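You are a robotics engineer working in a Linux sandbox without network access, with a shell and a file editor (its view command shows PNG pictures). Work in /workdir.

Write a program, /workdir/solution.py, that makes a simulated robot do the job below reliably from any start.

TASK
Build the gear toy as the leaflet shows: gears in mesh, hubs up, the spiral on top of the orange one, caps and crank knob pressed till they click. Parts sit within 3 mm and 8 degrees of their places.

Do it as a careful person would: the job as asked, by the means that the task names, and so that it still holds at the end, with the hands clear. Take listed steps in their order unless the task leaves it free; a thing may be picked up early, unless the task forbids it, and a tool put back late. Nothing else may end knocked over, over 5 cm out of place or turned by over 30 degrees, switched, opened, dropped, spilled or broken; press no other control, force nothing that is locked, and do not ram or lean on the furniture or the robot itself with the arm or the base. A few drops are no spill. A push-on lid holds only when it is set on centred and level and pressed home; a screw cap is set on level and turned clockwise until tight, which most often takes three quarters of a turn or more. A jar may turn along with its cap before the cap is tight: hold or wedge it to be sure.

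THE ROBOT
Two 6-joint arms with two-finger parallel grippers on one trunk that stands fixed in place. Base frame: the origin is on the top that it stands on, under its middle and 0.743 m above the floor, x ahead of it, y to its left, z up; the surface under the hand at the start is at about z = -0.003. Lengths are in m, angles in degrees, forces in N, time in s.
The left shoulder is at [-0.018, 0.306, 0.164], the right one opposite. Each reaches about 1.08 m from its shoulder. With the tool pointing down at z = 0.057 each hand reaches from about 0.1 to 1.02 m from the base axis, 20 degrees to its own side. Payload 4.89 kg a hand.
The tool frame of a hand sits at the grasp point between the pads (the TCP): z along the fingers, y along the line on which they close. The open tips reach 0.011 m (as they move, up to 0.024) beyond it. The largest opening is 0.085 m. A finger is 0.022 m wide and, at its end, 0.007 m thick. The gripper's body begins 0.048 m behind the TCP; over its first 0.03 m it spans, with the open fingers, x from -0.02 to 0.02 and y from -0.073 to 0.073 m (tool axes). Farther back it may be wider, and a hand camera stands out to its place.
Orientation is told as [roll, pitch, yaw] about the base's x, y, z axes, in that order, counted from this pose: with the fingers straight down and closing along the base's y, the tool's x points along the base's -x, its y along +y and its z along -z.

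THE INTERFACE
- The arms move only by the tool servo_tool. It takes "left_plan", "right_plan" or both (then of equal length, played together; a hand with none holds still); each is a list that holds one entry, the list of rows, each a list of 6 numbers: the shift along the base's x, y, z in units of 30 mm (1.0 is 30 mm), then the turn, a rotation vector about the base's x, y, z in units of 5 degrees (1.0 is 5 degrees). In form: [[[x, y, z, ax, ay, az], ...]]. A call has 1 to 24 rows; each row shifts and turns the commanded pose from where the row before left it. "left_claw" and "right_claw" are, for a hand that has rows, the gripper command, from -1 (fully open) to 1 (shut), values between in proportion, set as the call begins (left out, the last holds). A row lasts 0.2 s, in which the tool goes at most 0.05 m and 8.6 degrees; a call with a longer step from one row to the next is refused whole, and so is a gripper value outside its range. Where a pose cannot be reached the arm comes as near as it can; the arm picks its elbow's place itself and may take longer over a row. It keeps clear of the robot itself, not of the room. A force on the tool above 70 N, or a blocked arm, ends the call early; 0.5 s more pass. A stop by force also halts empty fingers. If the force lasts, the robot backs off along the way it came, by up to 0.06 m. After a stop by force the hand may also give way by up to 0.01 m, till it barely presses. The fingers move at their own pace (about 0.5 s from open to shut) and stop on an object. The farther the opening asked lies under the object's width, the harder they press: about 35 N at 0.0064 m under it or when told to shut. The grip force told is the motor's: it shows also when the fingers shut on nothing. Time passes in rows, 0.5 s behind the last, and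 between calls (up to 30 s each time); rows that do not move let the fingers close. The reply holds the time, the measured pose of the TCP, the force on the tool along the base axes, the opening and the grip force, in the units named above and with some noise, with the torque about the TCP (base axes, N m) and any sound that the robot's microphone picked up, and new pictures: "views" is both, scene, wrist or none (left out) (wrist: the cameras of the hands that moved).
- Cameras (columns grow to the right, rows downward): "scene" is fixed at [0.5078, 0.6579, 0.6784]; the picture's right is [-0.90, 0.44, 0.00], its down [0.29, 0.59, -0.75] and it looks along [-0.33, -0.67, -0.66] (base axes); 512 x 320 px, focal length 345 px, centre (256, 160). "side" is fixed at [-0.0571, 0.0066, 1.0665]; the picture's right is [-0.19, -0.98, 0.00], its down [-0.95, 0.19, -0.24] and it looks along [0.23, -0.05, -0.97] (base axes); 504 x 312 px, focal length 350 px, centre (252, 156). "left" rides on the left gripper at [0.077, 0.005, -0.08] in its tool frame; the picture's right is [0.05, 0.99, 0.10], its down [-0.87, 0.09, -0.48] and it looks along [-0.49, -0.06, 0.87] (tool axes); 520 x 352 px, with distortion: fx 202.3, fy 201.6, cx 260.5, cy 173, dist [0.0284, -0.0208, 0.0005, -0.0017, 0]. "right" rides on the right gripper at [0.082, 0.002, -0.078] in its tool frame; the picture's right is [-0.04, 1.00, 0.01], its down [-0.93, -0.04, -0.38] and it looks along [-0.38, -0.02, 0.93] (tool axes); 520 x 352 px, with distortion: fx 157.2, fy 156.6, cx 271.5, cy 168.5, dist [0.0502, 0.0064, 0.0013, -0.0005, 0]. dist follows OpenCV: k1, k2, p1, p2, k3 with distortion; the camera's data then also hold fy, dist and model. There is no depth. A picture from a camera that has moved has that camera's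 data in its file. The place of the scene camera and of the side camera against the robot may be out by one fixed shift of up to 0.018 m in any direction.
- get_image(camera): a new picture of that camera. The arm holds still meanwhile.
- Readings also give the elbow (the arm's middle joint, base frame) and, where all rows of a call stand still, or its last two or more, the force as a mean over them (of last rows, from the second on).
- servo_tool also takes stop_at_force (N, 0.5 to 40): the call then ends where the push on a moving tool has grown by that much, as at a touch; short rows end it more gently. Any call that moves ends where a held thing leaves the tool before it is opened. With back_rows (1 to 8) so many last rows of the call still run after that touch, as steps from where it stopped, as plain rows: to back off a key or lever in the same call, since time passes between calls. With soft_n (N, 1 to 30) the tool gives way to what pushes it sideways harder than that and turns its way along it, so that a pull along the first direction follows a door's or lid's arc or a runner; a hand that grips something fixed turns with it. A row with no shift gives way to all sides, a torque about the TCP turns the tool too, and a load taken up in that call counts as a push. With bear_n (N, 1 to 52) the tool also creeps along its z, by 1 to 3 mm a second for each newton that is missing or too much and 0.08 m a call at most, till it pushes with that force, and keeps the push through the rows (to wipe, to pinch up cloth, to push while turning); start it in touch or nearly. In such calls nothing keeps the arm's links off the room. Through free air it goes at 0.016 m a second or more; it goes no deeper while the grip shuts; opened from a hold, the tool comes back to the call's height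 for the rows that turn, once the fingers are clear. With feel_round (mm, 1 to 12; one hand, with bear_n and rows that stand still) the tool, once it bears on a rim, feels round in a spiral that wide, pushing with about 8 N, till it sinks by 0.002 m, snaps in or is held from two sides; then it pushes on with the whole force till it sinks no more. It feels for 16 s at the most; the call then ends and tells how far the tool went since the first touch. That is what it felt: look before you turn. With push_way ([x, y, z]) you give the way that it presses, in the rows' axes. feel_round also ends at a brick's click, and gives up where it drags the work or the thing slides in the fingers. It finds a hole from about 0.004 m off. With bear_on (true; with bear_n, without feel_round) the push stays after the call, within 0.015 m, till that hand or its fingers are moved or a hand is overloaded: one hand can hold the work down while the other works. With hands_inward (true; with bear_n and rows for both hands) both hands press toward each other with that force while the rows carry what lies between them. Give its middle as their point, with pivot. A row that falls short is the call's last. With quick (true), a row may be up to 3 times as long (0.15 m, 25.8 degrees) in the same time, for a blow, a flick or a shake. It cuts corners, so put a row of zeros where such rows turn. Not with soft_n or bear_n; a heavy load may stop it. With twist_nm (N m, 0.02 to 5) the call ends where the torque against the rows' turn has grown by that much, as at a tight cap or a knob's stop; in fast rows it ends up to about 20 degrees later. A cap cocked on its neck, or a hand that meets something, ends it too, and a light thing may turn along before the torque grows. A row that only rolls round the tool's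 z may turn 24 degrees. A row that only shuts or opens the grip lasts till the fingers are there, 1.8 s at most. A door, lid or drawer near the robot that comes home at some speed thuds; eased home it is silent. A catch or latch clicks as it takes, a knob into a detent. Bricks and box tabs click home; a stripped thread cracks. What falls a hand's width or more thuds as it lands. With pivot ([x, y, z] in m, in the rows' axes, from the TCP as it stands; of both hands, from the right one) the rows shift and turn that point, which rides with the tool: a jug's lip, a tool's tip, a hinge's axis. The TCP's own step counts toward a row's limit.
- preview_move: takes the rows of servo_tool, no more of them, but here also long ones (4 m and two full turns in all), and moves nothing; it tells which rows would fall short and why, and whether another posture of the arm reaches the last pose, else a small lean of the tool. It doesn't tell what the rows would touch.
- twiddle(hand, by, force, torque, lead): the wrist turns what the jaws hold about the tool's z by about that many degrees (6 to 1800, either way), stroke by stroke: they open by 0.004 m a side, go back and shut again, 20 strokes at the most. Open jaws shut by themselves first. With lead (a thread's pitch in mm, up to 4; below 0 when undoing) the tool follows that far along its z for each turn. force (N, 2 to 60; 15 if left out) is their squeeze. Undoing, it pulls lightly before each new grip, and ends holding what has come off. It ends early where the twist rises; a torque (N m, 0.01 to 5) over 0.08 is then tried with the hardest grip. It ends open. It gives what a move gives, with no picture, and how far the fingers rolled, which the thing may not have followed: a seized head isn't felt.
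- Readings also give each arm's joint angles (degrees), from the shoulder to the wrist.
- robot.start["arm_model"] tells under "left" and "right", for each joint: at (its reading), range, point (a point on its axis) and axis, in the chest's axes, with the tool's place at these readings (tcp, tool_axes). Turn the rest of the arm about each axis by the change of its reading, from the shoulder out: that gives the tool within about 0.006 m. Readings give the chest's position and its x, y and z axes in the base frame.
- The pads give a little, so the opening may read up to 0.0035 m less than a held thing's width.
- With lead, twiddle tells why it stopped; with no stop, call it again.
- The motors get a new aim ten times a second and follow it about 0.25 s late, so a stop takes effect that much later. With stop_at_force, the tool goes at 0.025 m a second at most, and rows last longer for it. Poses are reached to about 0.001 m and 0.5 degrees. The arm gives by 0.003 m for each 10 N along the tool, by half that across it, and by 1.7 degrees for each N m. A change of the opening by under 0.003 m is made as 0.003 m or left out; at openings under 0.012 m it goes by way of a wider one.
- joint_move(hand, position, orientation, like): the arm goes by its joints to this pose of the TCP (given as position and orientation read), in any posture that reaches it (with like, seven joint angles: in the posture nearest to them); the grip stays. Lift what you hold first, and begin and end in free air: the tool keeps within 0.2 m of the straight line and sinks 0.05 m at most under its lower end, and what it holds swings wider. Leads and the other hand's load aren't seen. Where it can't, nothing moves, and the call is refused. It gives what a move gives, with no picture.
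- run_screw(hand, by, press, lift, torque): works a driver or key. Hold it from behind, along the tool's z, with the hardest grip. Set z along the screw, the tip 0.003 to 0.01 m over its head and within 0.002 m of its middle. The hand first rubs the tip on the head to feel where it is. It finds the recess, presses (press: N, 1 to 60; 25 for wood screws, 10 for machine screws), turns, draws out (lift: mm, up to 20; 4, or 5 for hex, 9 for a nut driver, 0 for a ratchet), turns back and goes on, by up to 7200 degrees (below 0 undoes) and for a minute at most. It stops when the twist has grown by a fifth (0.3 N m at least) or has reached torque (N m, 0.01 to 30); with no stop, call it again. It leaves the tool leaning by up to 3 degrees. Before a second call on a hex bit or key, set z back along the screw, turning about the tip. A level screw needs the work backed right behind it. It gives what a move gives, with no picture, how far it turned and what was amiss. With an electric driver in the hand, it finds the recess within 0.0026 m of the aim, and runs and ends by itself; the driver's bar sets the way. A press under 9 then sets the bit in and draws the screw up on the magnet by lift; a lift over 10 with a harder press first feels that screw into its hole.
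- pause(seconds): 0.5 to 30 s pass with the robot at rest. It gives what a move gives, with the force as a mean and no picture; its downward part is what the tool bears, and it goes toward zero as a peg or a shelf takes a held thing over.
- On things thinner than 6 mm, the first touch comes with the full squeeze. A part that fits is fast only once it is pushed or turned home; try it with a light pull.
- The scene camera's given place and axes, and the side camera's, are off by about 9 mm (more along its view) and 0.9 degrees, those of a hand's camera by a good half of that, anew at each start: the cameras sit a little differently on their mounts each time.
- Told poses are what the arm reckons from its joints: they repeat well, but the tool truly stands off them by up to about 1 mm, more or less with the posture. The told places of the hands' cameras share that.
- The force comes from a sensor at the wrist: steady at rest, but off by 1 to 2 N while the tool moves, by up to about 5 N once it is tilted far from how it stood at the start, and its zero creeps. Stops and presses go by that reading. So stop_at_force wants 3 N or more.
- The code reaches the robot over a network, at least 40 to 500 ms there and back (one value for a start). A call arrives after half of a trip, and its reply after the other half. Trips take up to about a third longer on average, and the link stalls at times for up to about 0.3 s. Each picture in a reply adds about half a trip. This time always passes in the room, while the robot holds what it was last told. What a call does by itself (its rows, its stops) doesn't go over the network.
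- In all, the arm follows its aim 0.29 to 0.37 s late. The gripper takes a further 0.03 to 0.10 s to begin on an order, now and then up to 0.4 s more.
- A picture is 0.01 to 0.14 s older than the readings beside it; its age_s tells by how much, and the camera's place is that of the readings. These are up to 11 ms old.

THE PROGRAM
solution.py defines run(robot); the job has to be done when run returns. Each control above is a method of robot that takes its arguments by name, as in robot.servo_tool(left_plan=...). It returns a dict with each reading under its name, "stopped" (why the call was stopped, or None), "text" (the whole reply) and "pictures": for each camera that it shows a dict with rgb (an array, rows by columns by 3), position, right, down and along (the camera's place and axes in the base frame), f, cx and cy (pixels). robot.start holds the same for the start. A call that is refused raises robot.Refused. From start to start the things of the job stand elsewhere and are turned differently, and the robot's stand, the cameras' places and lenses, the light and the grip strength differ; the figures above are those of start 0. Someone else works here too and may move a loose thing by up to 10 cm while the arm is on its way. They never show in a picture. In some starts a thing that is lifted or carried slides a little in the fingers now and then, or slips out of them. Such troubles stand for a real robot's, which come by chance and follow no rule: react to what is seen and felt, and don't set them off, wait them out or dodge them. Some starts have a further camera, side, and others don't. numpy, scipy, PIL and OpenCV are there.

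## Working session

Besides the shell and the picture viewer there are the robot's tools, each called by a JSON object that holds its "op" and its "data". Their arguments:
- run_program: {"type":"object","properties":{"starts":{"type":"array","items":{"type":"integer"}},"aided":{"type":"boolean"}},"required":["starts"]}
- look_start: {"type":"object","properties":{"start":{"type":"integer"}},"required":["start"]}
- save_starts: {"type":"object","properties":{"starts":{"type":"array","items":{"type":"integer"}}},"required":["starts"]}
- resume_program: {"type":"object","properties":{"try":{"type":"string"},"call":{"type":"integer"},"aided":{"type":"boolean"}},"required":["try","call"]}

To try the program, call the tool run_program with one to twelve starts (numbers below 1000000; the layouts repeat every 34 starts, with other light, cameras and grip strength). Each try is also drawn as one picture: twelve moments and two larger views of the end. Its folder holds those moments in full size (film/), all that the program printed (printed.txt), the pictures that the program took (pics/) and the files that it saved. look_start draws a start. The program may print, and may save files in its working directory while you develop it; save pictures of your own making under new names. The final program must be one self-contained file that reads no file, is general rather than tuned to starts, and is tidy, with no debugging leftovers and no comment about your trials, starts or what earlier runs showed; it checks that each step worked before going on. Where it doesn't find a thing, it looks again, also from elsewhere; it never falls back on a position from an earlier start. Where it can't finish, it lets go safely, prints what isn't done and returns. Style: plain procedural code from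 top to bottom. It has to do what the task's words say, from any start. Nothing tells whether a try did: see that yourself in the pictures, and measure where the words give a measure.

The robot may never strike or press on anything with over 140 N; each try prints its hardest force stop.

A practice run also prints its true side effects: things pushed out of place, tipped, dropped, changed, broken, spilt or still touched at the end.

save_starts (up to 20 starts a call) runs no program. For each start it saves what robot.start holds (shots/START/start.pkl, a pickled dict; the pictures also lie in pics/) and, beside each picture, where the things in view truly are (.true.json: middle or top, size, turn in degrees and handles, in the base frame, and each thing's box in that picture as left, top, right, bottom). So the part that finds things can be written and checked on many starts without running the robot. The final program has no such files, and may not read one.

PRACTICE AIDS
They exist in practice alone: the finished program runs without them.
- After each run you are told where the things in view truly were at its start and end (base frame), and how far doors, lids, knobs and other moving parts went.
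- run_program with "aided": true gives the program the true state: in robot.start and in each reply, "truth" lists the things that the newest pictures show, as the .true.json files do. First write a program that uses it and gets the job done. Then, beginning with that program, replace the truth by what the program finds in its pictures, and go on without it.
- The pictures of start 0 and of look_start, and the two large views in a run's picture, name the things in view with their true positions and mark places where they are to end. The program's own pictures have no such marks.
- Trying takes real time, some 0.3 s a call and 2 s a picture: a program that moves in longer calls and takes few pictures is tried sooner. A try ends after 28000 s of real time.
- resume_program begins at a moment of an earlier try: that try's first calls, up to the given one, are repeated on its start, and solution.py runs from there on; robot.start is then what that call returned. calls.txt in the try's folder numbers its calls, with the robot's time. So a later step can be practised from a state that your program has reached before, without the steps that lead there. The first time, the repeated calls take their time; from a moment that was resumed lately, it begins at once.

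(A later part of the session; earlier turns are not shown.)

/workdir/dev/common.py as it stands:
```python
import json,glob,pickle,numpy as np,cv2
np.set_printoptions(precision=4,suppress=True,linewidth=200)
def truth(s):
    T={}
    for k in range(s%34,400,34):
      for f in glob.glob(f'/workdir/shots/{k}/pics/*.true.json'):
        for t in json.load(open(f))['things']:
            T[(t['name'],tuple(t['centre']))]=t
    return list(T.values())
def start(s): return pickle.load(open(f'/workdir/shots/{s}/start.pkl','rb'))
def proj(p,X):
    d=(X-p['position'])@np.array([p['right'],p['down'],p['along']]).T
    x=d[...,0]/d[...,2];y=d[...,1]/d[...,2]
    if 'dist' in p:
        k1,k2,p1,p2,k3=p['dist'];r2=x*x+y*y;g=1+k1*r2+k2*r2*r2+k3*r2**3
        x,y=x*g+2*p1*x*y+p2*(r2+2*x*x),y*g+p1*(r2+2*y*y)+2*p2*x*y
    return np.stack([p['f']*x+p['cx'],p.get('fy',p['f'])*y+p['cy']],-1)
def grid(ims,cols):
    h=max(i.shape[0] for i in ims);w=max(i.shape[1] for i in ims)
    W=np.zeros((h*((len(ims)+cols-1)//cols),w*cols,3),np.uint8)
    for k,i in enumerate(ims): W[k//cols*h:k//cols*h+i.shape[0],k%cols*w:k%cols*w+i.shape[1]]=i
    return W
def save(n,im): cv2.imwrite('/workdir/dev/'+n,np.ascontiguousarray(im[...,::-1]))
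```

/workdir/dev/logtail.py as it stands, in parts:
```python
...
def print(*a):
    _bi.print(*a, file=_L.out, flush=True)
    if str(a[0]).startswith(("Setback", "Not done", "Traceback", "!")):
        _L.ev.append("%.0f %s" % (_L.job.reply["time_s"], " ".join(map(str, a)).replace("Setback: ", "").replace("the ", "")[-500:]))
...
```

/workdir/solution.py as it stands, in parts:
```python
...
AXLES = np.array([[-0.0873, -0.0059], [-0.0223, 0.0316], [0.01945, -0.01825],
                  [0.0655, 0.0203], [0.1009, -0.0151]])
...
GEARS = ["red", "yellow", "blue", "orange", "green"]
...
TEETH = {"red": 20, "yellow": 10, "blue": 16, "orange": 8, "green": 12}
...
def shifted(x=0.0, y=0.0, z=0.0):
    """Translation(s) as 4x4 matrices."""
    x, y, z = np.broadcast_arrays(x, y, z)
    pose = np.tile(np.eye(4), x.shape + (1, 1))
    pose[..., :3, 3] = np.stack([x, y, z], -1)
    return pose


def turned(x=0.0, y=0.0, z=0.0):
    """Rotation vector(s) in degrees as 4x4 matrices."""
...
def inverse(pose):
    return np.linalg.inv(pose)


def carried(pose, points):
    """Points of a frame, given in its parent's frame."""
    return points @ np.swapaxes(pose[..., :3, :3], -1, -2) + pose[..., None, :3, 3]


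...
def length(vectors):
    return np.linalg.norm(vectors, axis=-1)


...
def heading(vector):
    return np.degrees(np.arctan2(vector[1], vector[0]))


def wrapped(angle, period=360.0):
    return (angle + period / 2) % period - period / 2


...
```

```bash
cd /workdir; cp solution.py dev/solution_031.py; cp -r src dev/src_031; ls runs/031_start119; cat runs/031_start119/printed.txt | cut -c1-300; ls runs/031_start119/pics | head -5; ls runs/031_start119/pics | wc -l
cat > dev/verify.py <<'E'
from off import *
def check(s,row):
    "board, red, yellow, blue, orange, green as x,y,z,yaw in mm"
    r=np.array(row,float).reshape(-1,4);B=shifted(*r[0,:3]/1e3)@turned(z=r[0,3])
    P=carried(inverse(B),r[1:6,:3]/1e3);sc=(P[:,:2]*AXLES).sum()/(AXLES**2).sum()
    off=length(P[:,:2]-sc*AXLES)*1e3;yaw=r[1:6,3];m=[]
    for k in range(1,5):
        line=heading(r[k+1,:2]-r[k,:2]);a,b=TEETH[GEARS[k-1]],TEETH[GEARS[k]]
        m.append(wrapped((line-yaw[k-1])/360*a+(line+180-yaw[k])/360*b-.5,1))
    print(s,'off mm',off.round(1),'dz',(P[:,2]*1e3).round(),'mesh error in tooth pitches',np.round(m,2))
D={118:[258,65,19,1,175,58,19,2,236,95,19,-37,277,48,19,-157,319,86,19,56,354,53,19,55],
119:[228,-68,25,-87,218,14,26,-87,257,-46,26,-16,212,-87,26,1,251,-129,26,-120,219,-165,26,114],
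120:[276,10,19,-79,255,92,20,-78,301,37,20,137,262,-11,20,31,307,-48,20,160,280,-88,20,-88],
121:[282,83,23,-88,274,171,24,-87,314,107,24,-17,264,64,24,-136,305,18,24,14,270,-19,24,-66],
122:[313,94,24,-86,301,179,25,-85,342,118,25,-14,297,74,25,-20,338,32,25,-119,306,-5,25,-64],
123:[319,15,23,-83,304,98,24,-83,346,41,24,-47,304,-5,24,117,345,-45,24,109,316,-82,24,-122],
124:[301,-1,26,95,314,-83,27,95,273,-25,27,22,317,19,27,-64,276,59,27,150,307,96,27,-122],
125:[289,-51,18,-87,279,30,19,-87,318,-28,19,-15,274,-70,19,-88,312,-111,19,-166,281,-146,19,117],
126:[319,31,24,-88,309,118,25,-89,350,54,25,92,301,11,25,-158,342,-33,25,65,308,-70,25,139],
127:[276,-22,21,-89,268,64,22,-89,307,1,22,57,258,-42,22,42,298,-88,22,16,263,-124,22,-69],
128:[305,-13,28,-95,307,75,29,-94,339,7,29,-171,286,-31,29,85,320,-81,29,139,282,-112,29,-40],
129:[330,-77,23,-106,348,3,24,-106,365,-65,24,-107,309,-90,24,72,331,-142,24,174,290,-164,24,-143]}
if __name__=='__main__':
    for s,r in D.items(): check(s,r)
E
cd dev; python verify.py
```

```text
calls.txt
film
film.png
pics
printed.txt
solution.py
Setback: the board could not be measured
The gear toy is built.
000_left.json
000_left.png
000_right.json
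000_right.png
000_scene.json
252
118 off mm [0.3 0.5 0.2 1.  0.7] dz [0. 0. 0. 0. 0.] mesh error in tooth pitches [ 0.02 -0.03  0.04  0.02]
119 off mm [0.5 0.7 0.5 0.5 0.7] dz [1. 1. 1. 1. 1.] mesh error in tooth pitches [ 0.03 -0.04 -0.02  0.05]
120 off mm [0.9 0.8 0.8 0.2 0.3] dz [1. 1. 1. 1. 1.] mesh error in tooth pitches [-0.15 -0.01 -0.06 -0.01]
121 off mm [1.  1.  1.3 0.4 0.4] dz [1. 1. 1. 1. 1.] mesh error in tooth pitches [-0.03 -0.04  0.01 -0.02]
122 off mm [0.6 0.3 0.5 0.9 0.9] dz [1. 1. 1. 1. 1.] mesh error in tooth pitches [-0.06 -0.02 -0.01  0.01]
123 off mm [1.1 1.2 0.6 0.9 0.7] dz [1. 1. 1. 1. 1.] mesh error in tooth pitches [-0.05  0.04 -0.08  0.03]
124 off mm [0.3 0.3 0.3 0.5 0.2] dz [1. 1. 1. 1. 1.] mesh error in tooth pitches [ 0.05 -0.02  0.06  0.01]
125 off mm [0.3 0.9 1.1 0.9 1.2] dz [1. 1. 1. 1. 1.] mesh error in tooth pitches [ 0.08 -0.02 -0.04 -0.02]
126 off mm [1.1 0.4 0.5 0.7 0.5] dz [1. 1. 1. 1. 1.] mesh error in tooth pitches [ 0.11 -0.05 -0.06  0.06]
127 off mm [1.5 0.3 0.2 0.9 0.7] dz [1. 1. 1. 1. 1.] mesh error in tooth pitches [ 0.01  0.03  0.01 -0.01]
128 off mm [0.3 0.6 1.  0.8 1.1] dz [1. 1. 1. 1. 1.] mesh error in tooth pitches [ 0.07  0.05 -0.09 -0.08]
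129 off mm [0.8 0.6 0.6 0.6 0.4] dz [1. 1. 1. 1. 1.] mesh error in tooth pitches [ 0.03  0.01 -0.04 -0.03]
```

View /workdir/runs/031_start119/film.png

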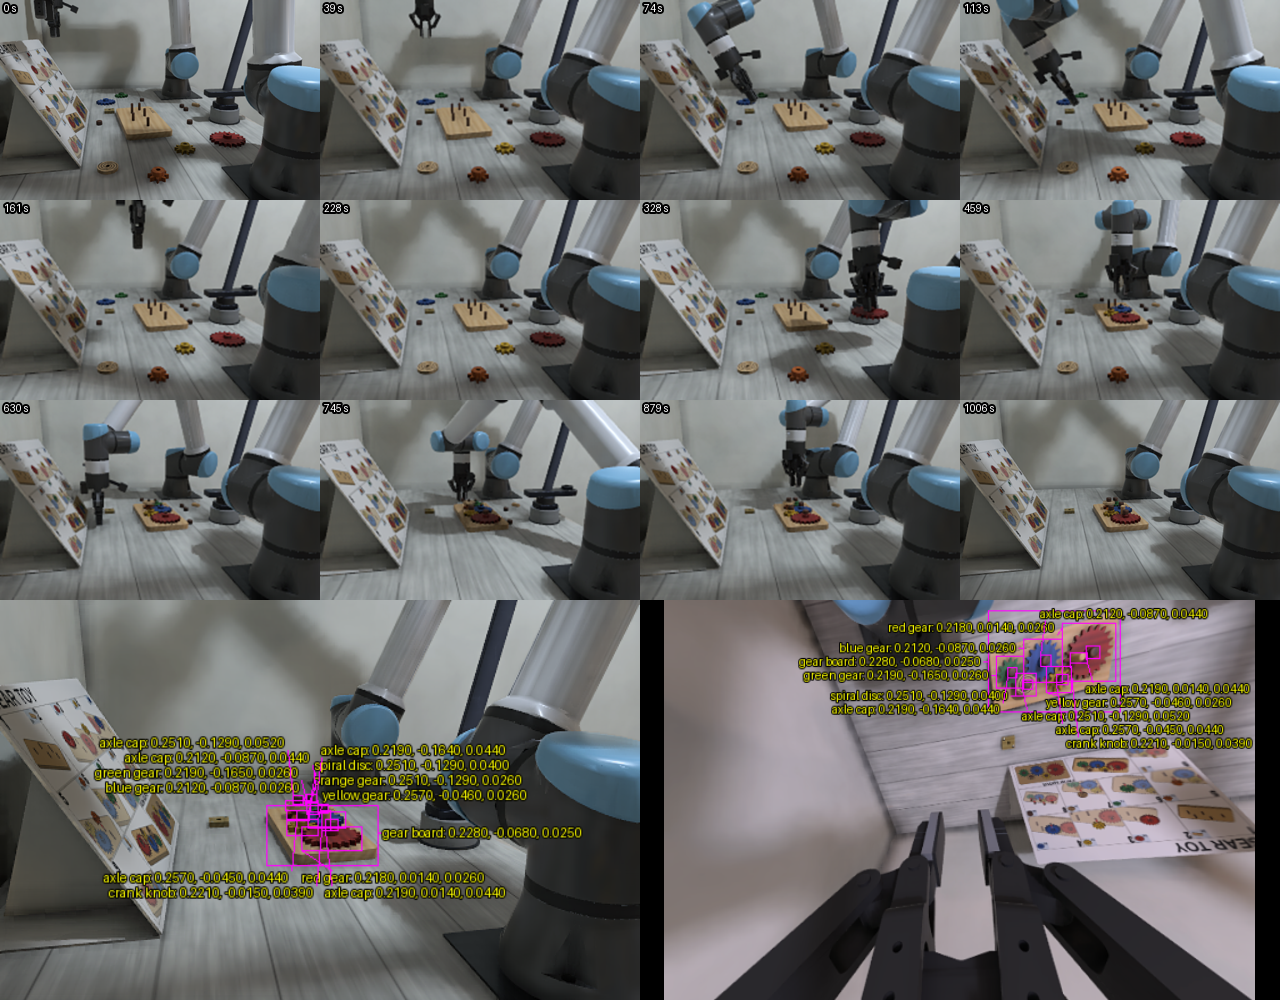

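{"op": "run_program", "data": {"starts": [130,131,132,133,134,135,136,5001,5002,5004,5006,5008]}}

```text
start 130: the program ran to its end; ended at 765 s after 459 calls; force stops 0; side effects: none; picture: runs/032_start130/film.png
truly, at the start (base frame, m): gear board middle [0.207, 0.0, 0.022], turned -93.0 degrees; red gear middle [0.121, 0.272, 0.004], turned -43.0 degrees; yellow gear middle [0.26, 0.21, 0.004], turned -137.0 degrees; blue gear middle [0.219, -0.215, 0.004], turned 98.0 degrees; orange gear middle [0.37, -0.087, 0.004], turned 12.0 degrees; green gear middle [0.048, -0.115, 0.004], turned 17.0 degrees; spiral disc middle [0.227, -0.366, -0.002], turned -101.0 degrees; axle cap middle [0.387, 0.35, 0.001], turned -114.0 degrees; axle cap middle [0.296, -0.216, 0.001], turned 158.0 degrees; axle cap middle [0.324, 0.034, 0.001], turned 129.0 degrees; axle cap middle [0.238, 0.406, 0.001], turned -17.0 degrees; axle cap middle [0.111, -0.234, 0.001], turned 165.0 degrees; crank knob middle [0.249, -0.29, 0.002], turned 33.0 degrees; gear toy leaflet middle [0.51, 0.054, 0.122], turned -87.0 degrees
truly, at the end (base frame, m): gear board middle [0.221, 0.027, 0.022], turned -94.0 degrees; red gear middle [0.222, 0.11, 0.022], turned -95.0 degrees; yellow gear middle [0.253, 0.046, 0.022], turned -166.0 degrees; blue gear middle [0.203, 0.01, 0.022], turned 128.0 degrees; orange gear middle [0.236, -0.036, 0.022], turned -81.0 degrees; green gear middle [0.2, -0.066, 0.022], turned -13.0 degrees; spiral disc middle [0.236, -0.036, 0.036], turned -92.0 degrees; axle cap middle [0.222, 0.11, 0.04], turned -158.0 degrees; axle cap middle [0.2, -0.067, 0.04], turned -170.0 degrees; axle cap middle [0.236, -0.036, 0.049], turned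 88.0 degrees; axle cap middle [0.203, 0.01, 0.04], turned -81.0 degrees; axle cap middle [0.253, 0.046, 0.04], turned 169.0 degrees; crank knob middle [0.221, 0.078, 0.035], turned -107.0 degrees
Setback: the board could not be measured
The gear toy is built.

start 131: the program ran to its end; ended at 652 s after 362 calls; force stops 0; side effects: none; picture: runs/032_start131/film.png
truly, at the start (base frame, m): gear board middle [0.309, 0.036, 0.028], turned -90.0 degrees; red gear middle [0.09, 0.196, 0.01], turned -83.0 degrees; yellow gear middle [0.297, 0.291, 0.01], turned -175.0 degrees; blue gear middle [0.39, -0.322, 0.01], turned 64.0 degrees; orange gear middle [0.423, 0.079, 0.01], turned -65.0 degrees; green gear middle [0.245, -0.266, 0.01], turned -82.0 degrees; spiral disc middle [0.094, -0.191, 0.004], turned 84.0 degrees; axle cap middle [0.178, 0.1, 0.007], turned 151.0 degrees; axle cap middle [0.133, 0.06, 0.007], turned 141.0 degrees; axle cap middle [0.304, -0.206, 0.007], turned 28.0 degrees; axle cap middle [0.323, -0.158, 0.007], turned -89.0 degrees; axle cap middle [0.36, 0.222, 0.007], turned 51.0 degrees; crank knob middle [0.084, -0.101, 0.008], turned 21.0 degrees; gear toy leaflet middle [0.602, 0.034, 0.132], turned -87.0 degrees
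truly, at the end (base frame, m): gear board middle [0.311, 0.031, 0.028], turned -91.0 degrees; red gear middle [0.307, 0.114, 0.029], turned -91.0 degrees; yellow gear middle [0.342, 0.051, 0.029], turned 126.0 degrees; blue gear middle [0.294, 0.012, 0.029], turned 109.0 degrees; orange gear middle [0.33, -0.032, 0.029], turned -120.0 degrees; green gear middle [0.295, -0.066, 0.029], turned -10.0 degrees; spiral disc middle [0.33, -0.032, 0.043], turned 89.0 degrees; axle cap middle [0.33, -0.032, 0.055], turned 162.0 degrees; axle cap middle [0.295, -0.066, 0.047], turned 95.0 degrees; axle cap middle [0.293, 0.012, 0.047], turned 55.0 degrees; axle cap middle [0.307, 0.114, 0.047], turned -67.0 degrees; axle cap middle [0.342, 0.052, 0.047], turned 20.0 degrees; crank knob middle [0.306, 0.083, 0.041], turned -121.0 degrees
The gear toy is built.

start 132: the program ran to its end; ended at 622 s after 380 calls; force stops 0; side effects: none; picture: runs/032_start132/film.png
truly, at the start (base frame, m): gear board middle [0.295, 0.03, 0.02], turned -84.0 degrees; red gear middle [0.421, -0.208, 0.001], turned -160.0 degrees; yellow gear middle [0.138, 0.034, 0.001], turned -100.0 degrees; blue gear middle [0.167, 0.278, 0.001], turned 86.0 degrees; orange gear middle [0.321, 0.274, 0.001], turned -104.0 degrees; green gear middle [0.307, 0.432, 0.001], turned -69.0 degrees; spiral disc middle [0.197, -0.279, -0.005], turned -27.0 degrees; axle cap middle [0.393, 0.111, -0.002], turned -67.0 degrees; axle cap middle [0.437, 0.159, -0.002], turned -71.0 degrees; axle cap middle [0.31, -0.153, -0.002], turned 156.0 degrees; axle cap middle [0.449, 0.09, -0.002], turned -179.0 degrees; crank knob middle [0.385, -0.277, -0.001], turned 161.0 degrees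; gear toy leaflet middle [0.593, 0.035, 0.127], turned -84.0 degrees
truly, at the end (base frame, m): gear board middle [0.297, 0.031, 0.02], turned -84.0 degrees; red gear middle [0.281, 0.117, 0.021], turned -84.0 degrees; yellow gear middle [0.325, 0.057, 0.021], turned -121.0 degrees; blue gear middle [0.281, 0.01, 0.021], turned 94.0 degrees; orange gear middle [0.325, -0.032, 0.021], turned -116.0 degrees; green gear middle [0.293, -0.07, 0.021], turned -92.0 degrees; spiral disc middle [0.324, -0.032, 0.036], turned -81.0 degrees; axle cap middle [0.281, 0.01, 0.04], turned -107.0 degrees; axle cap middle [0.281, 0.117, 0.04], turned -99.0 degrees; axle cap middle [0.324, -0.032, 0.049], turned 102.0 degrees; axle cap middle [0.293, -0.071, 0.04], turned 146.0 degrees; axle cap middle [0.326, 0.057, 0.04], turned 49.0 degrees; crank knob middle [0.285, 0.085, 0.034], turned -104.0 degrees
The gear toy is built.

start 133: the program ran to its end; ended at 674 s after 379 calls; force stops 0; side effects: none; picture: runs/032_start133/film.png
truly, at the start (base frame, m): gear board middle [0.293, -0.007, 0.022], turned -91.0 degrees; red gear middle [0.073, 0.246, 0.004], turned 122.0 degrees; yellow gear middle [0.147, -0.185, 0.004], turned 89.0 degrees; blue gear middle [0.419, 0.143, 0.004], turned -157.0 degrees; orange gear middle [0.245, 0.28, 0.004], turned -63.0 degrees; green gear middle [0.455, -0.277, 0.004], turned 38.0 degrees; spiral disc middle [0.196, -0.323, -0.001], turned 45.0 degrees; axle cap middle [0.188, 0.1, 0.002], turned -31.0 degrees; axle cap middle [0.342, 0.431, 0.002], turned 179.0 degrees; axle cap middle [0.417, 0.06, 0.002], turned 31.0 degrees; axle cap middle [0.312, -0.197, 0.002], turned 94.0 degrees; axle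 cap middle [0.1, 0.05, 0.002], turned 70.0 degrees; crank knob middle [0.443, -0.011, 0.002], turned 37.0 degrees; gear toy leaflet middle [0.585, 0.039, 0.134], turned -89.0 degrees
truly, at the end (base frame, m): gear board middle [0.293, -0.006, 0.022], turned -91.0 degrees; red gear middle [0.29, 0.076, 0.023], turned -90.0 degrees; yellow gear middle [0.324, 0.014, 0.023], turned -165.0 degrees; blue gear middle [0.275, -0.024, 0.023], turned 177.0 degrees; orange gear middle [0.311, -0.068, 0.023], turned -171.0 degrees; green gear middle [0.277, -0.1, 0.023], turned 82.0 degrees; spiral disc middle [0.311, -0.068, 0.037], turned 91.0 degrees; axle cap middle [0.276, -0.024, 0.041], turned -67.0 degrees; axle cap middle [0.311, -0.068, 0.049], turned 102.0 degrees; axle cap middle [0.29, 0.076, 0.041], turned 20.0 degrees; axle cap middle [0.323, 0.015, 0.041], turned 119.0 degrees; axle cap middle [0.277, -0.1, 0.041], turned 148.0 degrees; crank knob middle [0.29, 0.045, 0.035], turned -111.0 degrees
The gear toy is built.

start 134: the program ran to its end; ended at 766 s after 442 calls; force stops 0; side effects: none; picture: runs/032_start134/film.png
truly, at the start (base frame, m): gear board middle [0.3, 0.027, 0.024], turned -87.0 degrees; red gear middle [0.149, 0.278, 0.005], turned 91.0 degrees; yellow gear middle [0.144, -0.181, 0.005], turned 133.0 degrees; blue gear middle [0.34, -0.216, 0.005], turned -24.0 degrees; orange gear middle [0.384, 0.39, 0.005], turned -35.0 degrees; green gear middle [0.409, 0.282, 0.005], turned 104.0 degrees; spiral disc middle [0.131, -0.309, 0.0], turned 157.0 degrees; axle cap middle [0.254, 0.209, 0.003], turned -40.0 degrees; axle cap middle [0.297, 0.276, 0.003], turned -78.0 degrees; axle cap middle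 [0.449, -0.024, 0.003], turned -140.0 degrees; axle cap middle [0.404, -0.3, 0.003], turned 27.0 degrees; axle cap middle [0.139, 0.111, 0.003], turned 78.0 degrees; crank knob middle [0.14, 0.05, 0.004], turned 58.0 degrees; gear toy leaflet middle [0.603, 0.068, 0.124], turned -85.0 degrees
truly, at the end (base frame, m): gear board middle [0.272, 0.037, 0.024], turned -86.0 degrees; red gear middle [0.26, 0.123, 0.025], turned -85.0 degrees; yellow gear middle [0.302, 0.061, 0.025], turned -158.0 degrees; blue gear middle [0.255, 0.017, 0.025], turned 1.0 degrees; orange gear middle [0.297, -0.027, 0.025], turned -73.0 degrees; green gear middle [0.264, -0.064, 0.025], turned -5.0 degrees; spiral disc middle [0.297, -0.026, 0.04], turned 95.0 degrees; axle cap middle [0.264, -0.064, 0.044], turned 5.0 degrees; axle cap middle [0.302, 0.061, 0.044], turned -112.0 degrees; axle cap middle [0.26, 0.123, 0.044], turned -136.0 degrees; axle cap middle [0.255, 0.016, 0.044], turned 81.0 degrees; axle cap middle [0.297, -0.027, 0.053], turned 78.0 degrees; crank knob middle [0.263, 0.09, 0.038], turned -127.0 degrees
Setback: the board could not be measured
The gear toy is built.

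start 135: the program ran to its end; ended at 685 s after 364 calls; force stops 0; side effects: none; picture: runs/032_start135/film.png
truly, at the start (base frame, m): gear board middle [0.329, -0.037, 0.019], turned -87.0 degrees; red gear middle [0.413, -0.341, 0.001], turned -31.0 degrees; yellow gear middle [0.241, -0.31, 0.001], turned 100.0 degrees; blue gear middle [0.241, 0.243, 0.001], turned 129.0 degrees; orange gear middle [0.464, -0.074, 0.001], turned -104.0 degrees; green gear middle [0.431, 0.392, 0.001], turned -113.0 degrees; spiral disc middle [0.231, -0.416, -0.005], turned 163.0 degrees; axle cap middle [0.03, 0.126, -0.002], turned 161.0 degrees; axle cap middle [0.317, 0.343, -0.002], turned 177.0 degrees; axle cap middle [0.355, -0.211, -0.002], turned -137.0 degrees; axle cap middle [0.426, 0.314, -0.002], turned 127.0 degrees; axle cap middle [0.382, 0.165, -0.002], turned -41.0 degrees; crank knob middle [0.083, -0.09, -0.001], turned -121.0 degrees; gear toy leaflet middle [0.602, 0.0, 0.133], turned -83.0 degrees
truly, at the end (base frame, m): gear board middle [0.33, -0.037, 0.019], turned -87.0 degrees; red gear middle [0.32, 0.044, 0.02], turned -86.0 degrees; yellow gear middle [0.358, -0.015, 0.02], turned 129.0 degrees; blue gear middle [0.313, -0.056, 0.02], turned 112.0 degrees; orange gear middle [0.352, -0.098, 0.02], turned -164.0 degrees; green gear middle [0.32, -0.133, 0.02], turned 114.0 degrees; spiral disc middle [0.352, -0.098, 0.034], turned 96.0 degrees; axle cap middle [0.32, -0.133, 0.037], turned -164.0 degrees; axle cap middle [0.358, -0.015, 0.037], turned 126.0 degrees; axle cap middle [0.313, -0.057, 0.037], turned 167.0 degrees; axle cap middle [0.32, 0.044, 0.037], turned 83.0 degrees; axle cap middle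 [0.352, -0.098, 0.046], turned -66.0 degrees; crank knob middle [0.322, 0.013, 0.033], turned -138.0 degrees
The gear toy is built.

start 136: the program ran to its end; ended at 881 s after 500 calls; force stops 0; side effects: none; picture: runs/032_start136/film.png
truly, at the start (base frame, m): gear board middle [0.213, 0.048, 0.026], turned -96.0 degrees; red gear middle [0.189, 0.287, 0.007], turned -56.0 degrees; yellow gear middle [0.022, -0.138, 0.007], turned -103.0 degrees; blue gear middle [0.213, -0.361, 0.007], turned 82.0 degrees; orange gear middle [0.359, 0.247, 0.007], turned 102.0 degrees; green gear middle [0.36, 0.322, 0.007], turned 7.0 degrees; spiral disc middle [0.085, -0.257, 0.002], turned 125.0 degrees; axle cap middle [0.346, 0.115, 0.005], turned 132.0 degrees; axle cap middle [0.304, -0.042, 0.005], turned 36.0 degrees; axle cap middle [0.071, 0.156, 0.005], turned 8.0 degrees; axle cap middle [0.071, 0.038, 0.005], turned 25.0 degrees; axle cap middle [0.382, -0.269, 0.005], turned 118.0 degrees; crank knob middle [0.26, -0.225, 0.005], turned -103.0 degrees; gear toy leaflet middle [0.509, 0.031, 0.135], turned -95.0 degrees
truly, at the end (base frame, m): gear board middle [0.212, 0.047, 0.026], turned -97.0 degrees; red gear middle [0.216, 0.134, 0.027], turned -96.0 degrees; yellow gear middle [0.246, 0.065, 0.027], turned 156.0 degrees; blue gear middle [0.192, 0.029, 0.027], turned 171.0 degrees; orange gear middle [0.225, -0.02, 0.027], turned 96.0 degrees; green gear middle [0.186, -0.051, 0.027], turned -45.0 degrees; spiral disc middle [0.225, -0.021, 0.042], turned 85.0 degrees; axle cap middle [0.192, 0.029, 0.046], turned 105.0 degrees; axle cap middle [0.217, 0.133, 0.046], turned 6.0 degrees; axle cap middle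 [0.186, -0.051, 0.046], turned 15.0 degrees; axle cap middle [0.225, -0.02, 0.055], turned 102.0 degrees; axle cap middle [0.246, 0.065, 0.046], turned 175.0 degrees; crank knob middle [0.213, 0.101, 0.04], turned -117.0 degrees
Setback: the green is not where it was
Setback: the left arm fell short of a pose
The gear toy is built.

start 5001: the program ran to its end; ended at 699 s after 384 calls; force stops 0; side effects: none; picture: runs/032_start5001/film.png
truly, at the start (base frame, m): gear board middle [0.272, 0.064, 0.02], turned -92.0 degrees; red gear middle [0.102, 0.27, 0.001], turned 103.0 degrees; yellow gear middle [0.047, -0.113, 0.001], turned 143.0 degrees; blue gear middle [0.464, 0.333, 0.001], turned 11.0 degrees; orange gear middle [0.287, 0.444, 0.001], turned 116.0 degrees; green gear middle [0.364, -0.236, 0.001], turned 22.0 degrees; spiral disc middle [0.096, -0.002, -0.005], turned -123.0 degrees; axle cap middle [0.295, -0.124, -0.002], turned -44.0 degrees; axle cap middle [0.313, 0.377, -0.002], turned 114.0 degrees; axle cap middle [0.329, 0.306, -0.002], turned 37.0 degrees; axle cap middle [0.424, 0.106, -0.002], turned 122.0 degrees; axle cap middle [0.191, -0.23, -0.002], turned -129.0 degrees; crank knob middle [0.224, -0.314, -0.001], turned -12.0 degrees; gear toy leaflet middle [0.598, 0.103, 0.114], turned -92.0 degrees
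truly, at the end (base frame, m): gear board middle [0.271, 0.064, 0.02], turned -92.0 degrees; red gear middle [0.268, 0.151, 0.02], turned -92.0 degrees; yellow gear middle [0.304, 0.085, 0.02], turned 52.0 degrees; blue gear middle [0.252, 0.045, 0.02], turned -31.0 degrees; orange gear middle [0.289, -0.002, 0.02], turned 71.0 degrees; green gear middle [0.253, -0.036, 0.02], turned 69.0 degrees; spiral disc middle [0.289, -0.002, 0.035], turned 82.0 degrees; axle cap middle [0.253, 0.045, 0.039], turned -73.0 degrees; axle cap middle [0.29, -0.002, 0.048], turned 54.0 degrees; axle cap middle [0.253, -0.036, 0.039], turned -13.0 degrees; axle cap middle [0.268, 0.151, 0.039], turned 110.0 degrees; axle cap middle [0.304, 0.085, 0.039], turned -67.0 degrees; crank knob middle [0.267, 0.118, 0.033], turned -104.0 degrees
The gear toy is built.

start 5002: the program ran to its end; ended at 704 s after 369 calls; force stops 0; side effects: none; picture: runs/032_start5002/film.png
truly, at the start (base frame, m): gear board middle [0.328, 0.034, 0.018], turned -93.0 degrees; red gear middle [0.287, 0.413, 0.0], turned 54.0 degrees; yellow gear middle [0.233, -0.243, 0.0], turned -2.0 degrees; blue gear middle [0.476, -0.252, 0.0], turned -137.0 degrees; orange gear middle [0.261, 0.252, 0.0], turned -22.0 degrees; green gear middle [0.43, 0.389, 0.0], turned 69.0 degrees; spiral disc middle [0.181, -0.331, -0.005], turned -88.0 degrees; axle cap middle [0.449, 0.155, -0.002], turned -111.0 degrees; axle cap middle [0.302, 0.314, -0.002], turned 50.0 degrees; axle cap middle [0.434, 0.25, -0.002], turned 59.0 degrees; axle cap middle [0.21, -0.092, -0.002], turned 31.0 degrees; axle cap middle [0.202, 0.13, -0.002], turned -90.0 degrees; crank knob middle [0.34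, -0.271, -0.001], turned 109.0 degrees; gear toy leaflet middle [0.609, 0.048, 0.134], turned -89.0 degrees
truly, at the end (base frame, m): gear board middle [0.328, 0.035, 0.018], turned -93.0 degrees; red gear middle [0.327, 0.117, 0.019], turned -93.0 degrees; yellow gear middle [0.359, 0.054, 0.019], turned -21.0 degrees; blue gear middle [0.31, 0.018, 0.019], turned -95.0 degrees; orange gear middle [0.344, -0.028, 0.019], turned -127.0 degrees; green gear middle [0.309, -0.059, 0.019], turned 79.0 degrees; spiral disc middle [0.344, -0.027, 0.033], turned -91.0 degrees; axle cap middle [0.327, 0.117, 0.037], turned -122.0 degrees; axle cap middle [0.31, 0.017, 0.037], turned -4.0 degrees; axle cap middle [0.359, 0.054, 0.037], turned 35.0 degrees; axle cap middle [0.344, -0.028, 0.045], turned 40.0 degrees; axle cap middle [0.309, -0.059, 0.037], turned -100.0 degrees; crank knob middle [0.326, 0.086, 0.031], turned -134.0 degrees
The gear toy is built.

start 5004: the program ran to its end; ended at 1183 s after 588 calls; force stops 0; side effects: none; picture: runs/032_start5004/film.png
truly, at the start (base frame, m): gear board middle [0.306, -0.126, 0.023], turned -97.0 degrees; red gear middle [0.411, -0.409, 0.004], turned 180.0 degrees; yellow gear middle [0.352, 0.255, 0.004], turned 28.0 degrees; blue gear middle [0.288, 0.145, 0.004], turned 159.0 degrees; orange gear middle [0.164, -0.366, 0.004], turned -165.0 degrees; green gear middle [0.397, 0.082, 0.004], turned 85.0 degrees; spiral disc middle [0.427, -0.191, -0.002], turned 160.0 degrees; axle cap middle [0.452, 0.246, 0.001], turned -47.0 degrees; axle cap middle [0.465, -0.018, 0.001], turned 158.0 degrees; axle cap middle [0.447, 0.173, 0.001], turned 75.0 degrees; axle cap middle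 [0.288, -0.442, 0.001], turned 152.0 degrees; axle cap middle [0.113, -0.121, 0.001], turned 172.0 degrees; crank knob middle [0.42, -0.113, 0.002], turned -52.0 degrees; gear toy leaflet middle [0.59, -0.133, 0.135], turned -93.0 degrees
truly, at the end (base frame, m): gear board middle [0.311, -0.125, 0.023], turned -97.0 degrees; red gear middle [0.315, -0.038, 0.024], turned -96.0 degrees; yellow gear middle [0.345, -0.107, 0.024], turned -25.0 degrees; blue gear middle [0.29, -0.142, 0.024], turned 125.0 degrees; orange gear middle [0.323, -0.193, 0.024], turned 95.0 degrees; green gear middle [0.284, -0.223, 0.024], turned 75.0 degrees; spiral disc middle [0.323, -0.192, 0.038], turned -95.0 degrees; axle cap middle [0.345, -0.107, 0.042], turned -84.0 degrees; axle cap middle [0.323, -0.192, 0.051], turned 171.0 degrees; axle cap middle [0.316, -0.039, 0.042], turned 74.0 degrees; axle cap middle [0.29, -0.142, 0.042], turned -157.0 degrees; axle cap middle [0.284, -0.223, 0.042], turned 137.0 degrees; crank knob middle [0.312, -0.071, 0.036], turned -118.0 degrees
Setback: the cap of red is not where it was
Setback: the right arm fell short of a pose
The gear toy is built.

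start 5006: the program ran to its end; ended at 634 s after 371 calls; force stops 0; side effects: none; picture: runs/032_start5006/film.png
truly, at the start (base frame, m): gear board middle [0.246, 0.03, 0.025], turned -87.0 degrees; red gear middle [0.117, 0.25, 0.006], turned 144.0 degrees; yellow gear middle [0.156, -0.295, 0.006], turned 75.0 degrees; blue gear middle [0.303, -0.24, 0.006], turned 147.0 degrees; orange gear middle [0.238, 0.388, 0.006], turned -84.0 degrees; green gear middle [0.358, 0.261, 0.006], turned 90.0 degrees; spiral disc middle [0.228, -0.397, 0.0], turned 129.0 degrees; axle cap middle [0.459, 0.312, 0.003], turned 26.0 degrees; axle cap middle [0.403, -0.261, 0.003], turned -10.0 degrees; axle cap middle [0.226, 0.246, 0.003], turned -132.0 degrees; axle cap middle [0.331, 0.191, 0.003], turned -152.0 degrees; gear toy leaflet middle [0.514, 0.02, 0.128], turned -91.0 degrees
truly, at the end (base frame, m): gear board middle [0.245, 0.03, 0.025], turned -88.0 degrees; red gear middle [0.235, 0.117, 0.026], turned -87.0 degrees; yellow gear middle [0.275, 0.053, 0.026], turned 128.0 degrees; blue gear middle [0.227, 0.009, 0.026], turned -179.0 degrees; orange gear middle [0.268, -0.035, 0.026], turned -33.0 degrees; green gear middle [0.234, -0.072, 0.026], turned -34.0 degrees; spiral disc middle [0.268, -0.036, 0.041], turned -88.0 degrees; axle cap middle [0.235, 0.117, 0.045], turned 21.0 degrees; axle cap middle [0.227, 0.009, 0.045], turned 42.0 degrees; axle cap middle [0.275, 0.053, 0.045], turned -151.0 degrees; axle cap middle [0.268, -0.035, 0.054], turned 129.0 degrees; axle cap middle [0.234, -0.072, 0.045], turned -126.0 degrees; crank knob middle [0.237, 0.084, 0.039], turned -121.0 degrees
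The gear toy is built.

start 5008: the program ran to its end; ended at 773 s after 441 calls; force stops 0; side effects: none; picture: runs/032_start5008/film.png
truly, at the start (base frame, m): gear board middle [0.285, 0.008, 0.024], turned -87.0 degrees; red gear middle [0.129, 0.256, 0.006], turned -147.0 degrees; yellow gear middle [0.318, 0.291, 0.006], turned -79.0 degrees; blue gear middle [0.333, -0.331, 0.006], turned -11.0 degrees; orange gear middle [0.326, -0.251, 0.006], turned -66.0 degrees; green gear middle [0.092, 0.081, 0.006], turned 5.0 degrees; spiral disc middle [0.485, 0.36, 0.0], turned 27.0 degrees; axle cap middle [0.393, 0.161, 0.003], turned 136.0 degrees; axle cap middle [0.382, 0.24, 0.003], turned -103.0 degrees; axle cap middle [0.241, -0.182, 0.003], turned -43.0 degrees; axle cap middle [0.263, -0.242, 0.003], turned 37.0 degrees; axle cap middle [0.16, 0.393, 0.003], turned 57.0 degrees; crank knob middle [0.163, -0.048, 0.004], turned -124.0 degrees; gear toy leaflet middle [0.597, -0.006, 0.12], turned -80.0 degrees
truly, at the end (base frame, m): gear board middle [0.285, 0.008, 0.024], turned -87.0 degrees; red gear middle [0.274, 0.092, 0.025], turned -85.0 degrees; yellow gear middle [0.314, 0.031, 0.025], turned -123.0 degrees; blue gear middle [0.269, -0.011, 0.025], turned 46.0 degrees; orange gear middle [0.308, -0.053, 0.025], turned 61.0 degrees; green gear middle [0.277, -0.09, 0.025], turned -64.0 degrees; spiral disc middle [0.308, -0.054, 0.04], turned -86.0 degrees; axle cap middle [0.268, -0.011, 0.044], turned 105.0 degrees; axle cap middle [0.308, -0.054, 0.052], turned -142.0 degrees; axle cap middle [0.314, 0.032, 0.044], turned -48.0 degrees; axle cap middle [0.274, 0.092, 0.044], turned 58.0 degrees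; axle cap middle [0.276, -0.09, 0.044], turned 25.0 degrees; crank knob middle [0.277, 0.06, 0.038], turned -147.0 degrees
Setback: the cap of green is not where it was
The gear toy is built.
```

```bash
cd /workdir/dev; cat > verify2.py <<'E'
from verify import *
D={130:[221,27,22,-94,222,110,22,-95,253,46,22,-166,203,10,22,128,236,-36,22,-81,200,-66,22,-13],
131:[311,31,28,-91,307,114,29,-91,342,51,29,126,294,12,29,109,330,-32,29,-120,295,-66,29,-10],
132:[297,31,20,-84,281,117,21,-84,325,57,21,-121,281,10,21,94,325,-32,21,-116,293,-70,21,-92],
133:[293,-6,22,-91,290,76,23,-90,324,14,23,-165,275,-24,23,177,311,-68,23,-171,277,-100,23,82],
134:[272,37,24,-86,260,123,25,-85,302,61,25,-158,255,17,25,1,297,-27,25,-73,264,-64,25,-5],
135:[330,-37,19,-87,320,44,20,-86,358,-15,20,129,313,-56,20,112,352,-98,20,-164,320,-133,20,114],
136:[212,47,26,-97,216,134,27,-96,246,65,27,156,192,29,27,171,225,-20,27,96,186,-51,27,-45],
5001:[271,64,20,-92,268,151,20,-92,304,85,20,52,252,45,20,-31,289,-2,20,71,253,-36,20,69],
5002:[328,35,18,-93,327,117,19,-93,359,54,19,-21,310,18,19,-95,344,-28,19,-127,309,-59,19,79],
5004:[311,-125,23,-97,315,-38,24,-96,345,-107,24,-25,290,-142,24,125,323,-193,24,95,284,-223,24,75],
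5006:[245,30,25,-88,235,117,26,-87,275,53,26,128,227,9,26,-179,268,-35,26,-33,234,-72,26,-34],
5008:[285,8,24,-87,274,92,25,-85,314,31,25,-123,269,-11,25,46,308,-53,25,61,277,-90,25,-64]}
import verify,json
for s,r in D.items(): check(s,r)
ims=[]
for s,r in {**verify.D,**D}.items():
    f=sorted(glob.glob(f'/workdir/runs/03[12]_start{s}/pics/*.png'))[-1]
    im=cv2.imread(f);im=cv2.resize(im,(400,270));cv2.putText(im,str(s),(5,20),0,.7,(0,255,255),2);ims.append(im)
cv2.imwrite('a.png',np.vstack([np.hstack(ims[k:k+4]) for k in range(0,24,4)]))
E
python verify2.py; cmp /workdir/solution.py /workdir/runs/032_start5008/solution.py && echo same; head -c 600 /workdir/runs/032_start130/calls.txt
```

```text
130 off mm [1.  0.8 0.4 0.2 0.9] dz [0. 0. 0. 0. 0.] mesh error in tooth pitches [ 0.04  0.   -0.01 -0.06]
131 off mm [0.7 0.9 1.1 0.7 0.6] dz [1. 1. 1. 1. 1.] mesh error in tooth pitches [-0.02 -0.02 -0.06 -0.05]
132 off mm [1.1 1.2 0.2 1.1 0.7] dz [1. 1. 1. 1. 1.] mesh error in tooth pitches [ 0.05  0.07 -0.01 -0.08]
133 off mm [1.1 1.1 0.6 0.2 0.5] dz [1. 1. 1. 1. 1.] mesh error in tooth pitches [-0.02 -0.05  0.05 -0.03]
134 off mm [0.2 0.4 0.6 0.5 0.1] dz [1. 1. 1. 1. 1.] mesh error in tooth pitches [-0.05 -0.04 -0.01 -0.03]
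135 off mm [0.7 0.8 0.8 0.6 0.9] dz [1. 1. 1. 1. 1.] mesh error in tooth pitches [-0.07 -0.    0.03 -0.01]
136 off mm [0.8 0.2 1.1 0.9 1.2] dz [1. 1. 1. 1. 1.] mesh error in tooth pitches [-0.04 -0.    0.03  0.  ]
5001 off mm [0.3 0.7 0.3 0.1 0.6] dz [0. 0. 0. 0. 0.] mesh error in tooth pitches [ 0.05  0.15 -0.15  0.03]
5002 off mm [0.4 0.4 0.4 0.5 0.1] dz [1. 1. 1. 1. 1.] mesh error in tooth pitches [-0.01 -0.07 -0.02 -0.  ]
5004 off mm [0.8 0.3 0.6 0.6 0.3] dz [1. 1. 1. 1. 1.] mesh error in tooth pitches [-0.01 -0.02  0.03 -0.02]
5006 off mm [1.1 1.  0.9 0.4 0.7] dz [1. 1. 1. 1. 1.] mesh error in tooth pitches [-0.06 -0.03  0.05  0.  ]
5008 off mm [1.1 0.2 0.8 0.9 1.5] dz [1. 1. 1. 1. 1.] mesh error in tooth pitches [-0.09 -0.02 -0.04  0.06]
same
1 1.5 s servo_tool
2 2.8 s servo_tool
3 2.9 s preview_move
4 5.0 s servo_tool
5 5.1 s preview_move
6 8.8 s servo_tool
7 9.9 s servo_tool
8 10.0 s preview_move
9 11.5 s servo_tool
10 12.6 s servo_tool
11 12.7 s preview_move
12 15.0 s servo_tool
13 16.1 s servo_tool
14 16.3 s preview_move
15 17.6 s servo_tool
16 18.7 s servo_tool
17 18.8 s preview_move
18 22.3 s servo_tool
19 23.4 s servo_tool
20 23.6 s preview_move
21 26.1 s servo_tool
22 26.2 s preview_move
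23 29.7 s servo_tool
24 30.8 s servo_tool
25 30.9 s preview_move
26 32.4 s servo_tool
27 33.5 s servo_tool
28 33.6 s preview_move
29 35.9 
```

View /workdir/dev/a.png

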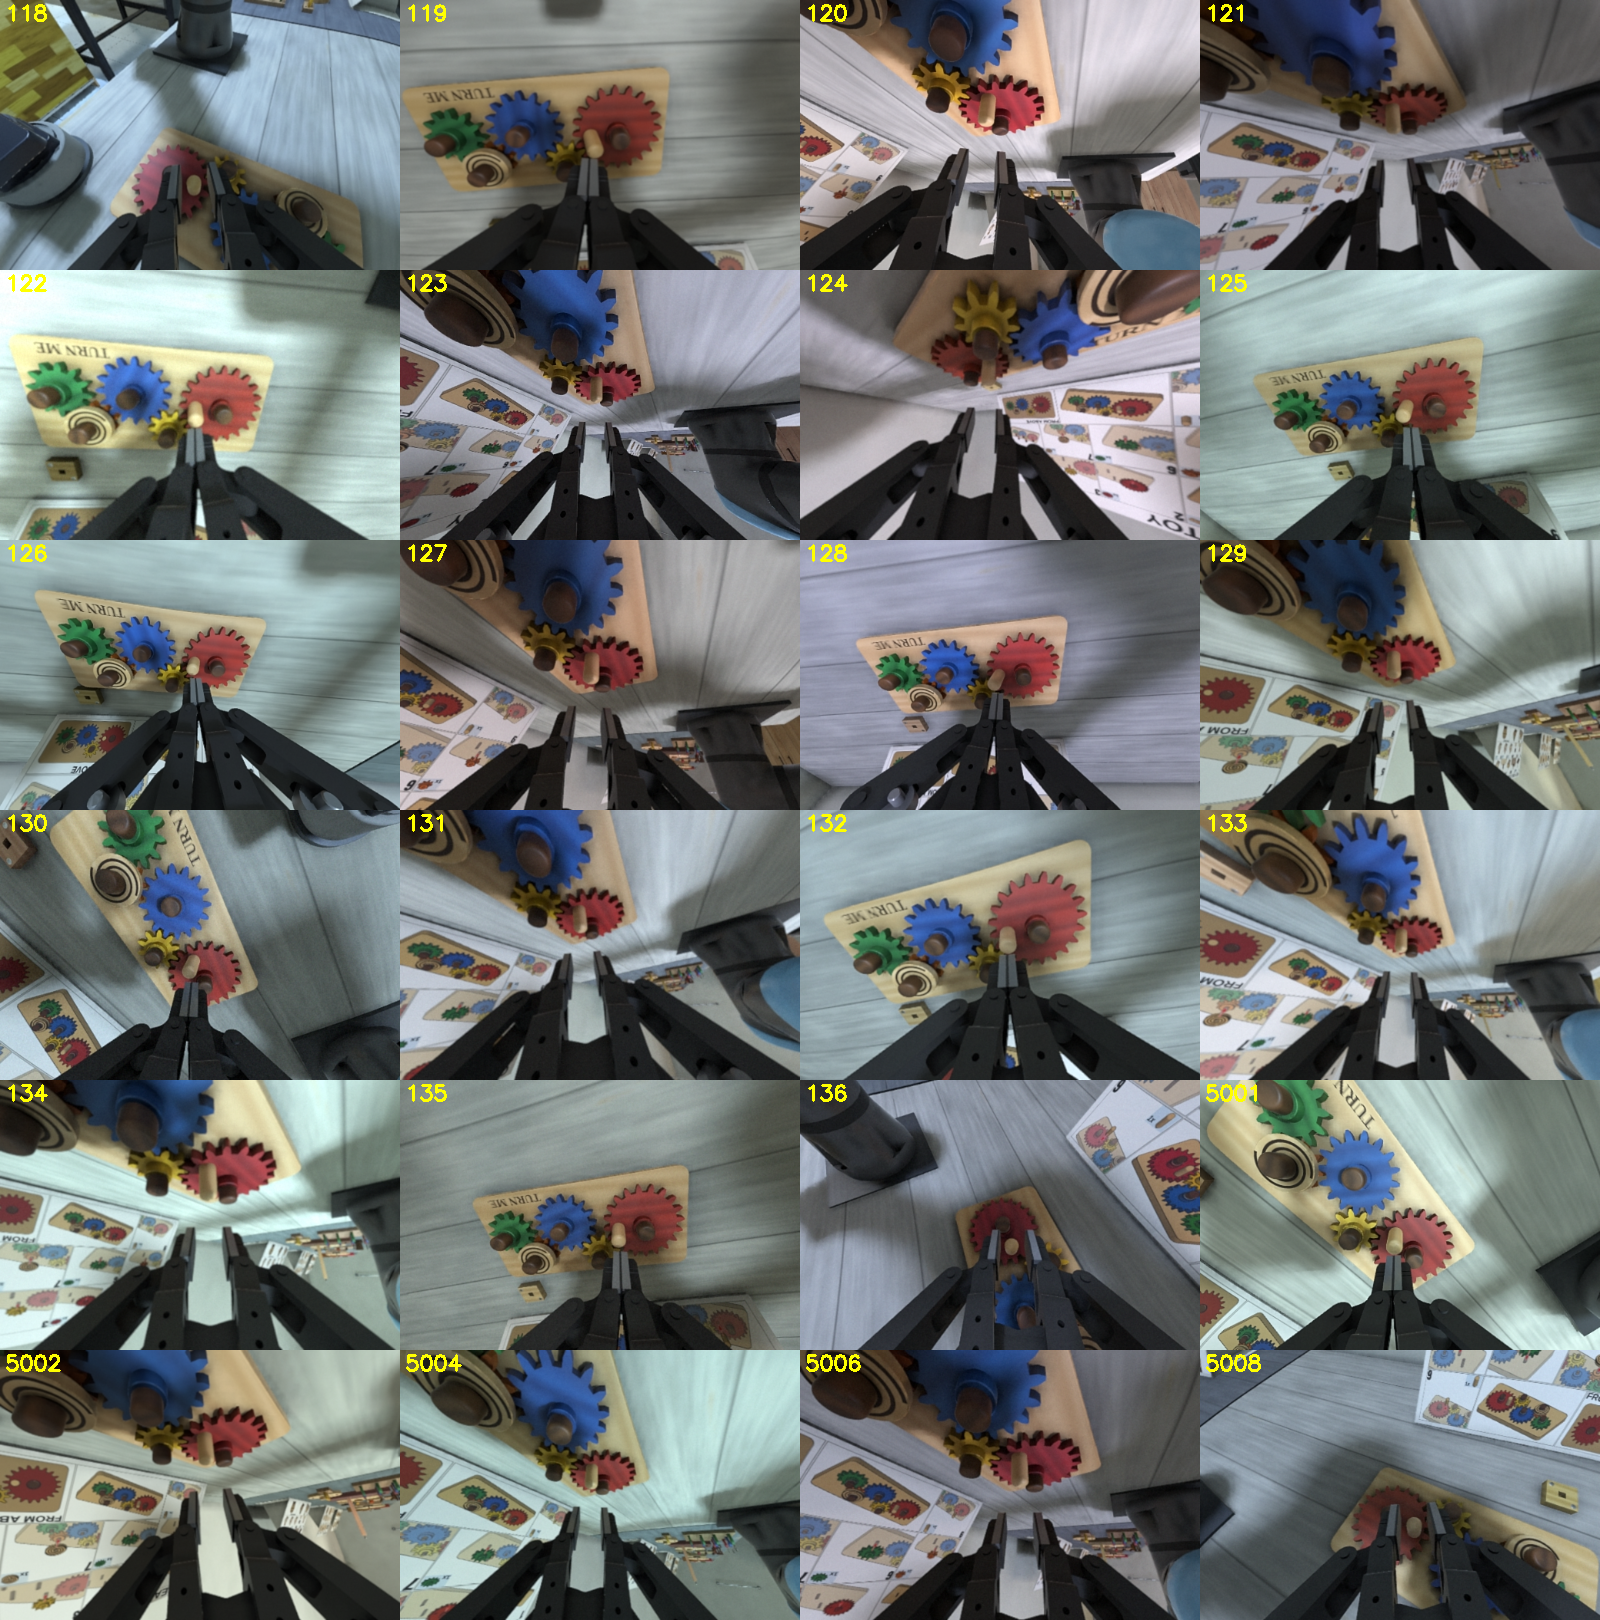

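```bash
cd /workdir; for d in runs/029_start*; do echo -n "$(grep -cE 'heard:.*(snap|click)' $d/trace.txt) "; done; echo; grep -nE "^(import|from) |print\(|open\(|pickle|truth" solution.py; grep -nE "^\s*#" solution.py | grep -v -- "-----"
```

```text
6 6 6 6 6 6 6 6 6 6 6 6 
7:import re
8:from types import SimpleNamespace
10:import cv2
11:import numpy as np
12:from scipy import ndimage
13:from scipy.sparse.csgraph import dijkstra
14:from scipy.spatial.transform import Rotation
830:def footprint(kind):
860:    outline, yaws = footprint(kind)
1138:    room = room_at(points, solids) - length(footprint(part.kind)[0]).max()
1433:        radius = length(footprint(kind)[0][:, :2]).min() * job.scale * (0.7 if kind in ("block", "knob") else 1)
1566:    margin = length(footprint(part.kind)[0]).max() + 0.02
1870:                print("Setback:", setback)
1894:        print("Setback:", setback)
1896:    print("Not done: " + ", ".join(missing) if missing else "The gear toy is built.")
16:# The toy at scale 1. Axle places are in the board's frame, whose origin is the middle of its top.
37:# Hue, saturation and brightness (the table's is 1) of each kind of thing.
42:# The leaflet's coloured pictures, by which its stand is located: red, green, blue and wood.
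61:# The robot. The left arm is the mirror image of the right one.
1226:# Right-hand poses (x, y, z, yaw, lean) that see the table together with their mirror images.
1229:# Right-hand directions (yaw, lean) from which the board is looked at, and how far along it.
1232:# How far a fit may shift and turn a camera on its mount, and a thing by where it is.
```

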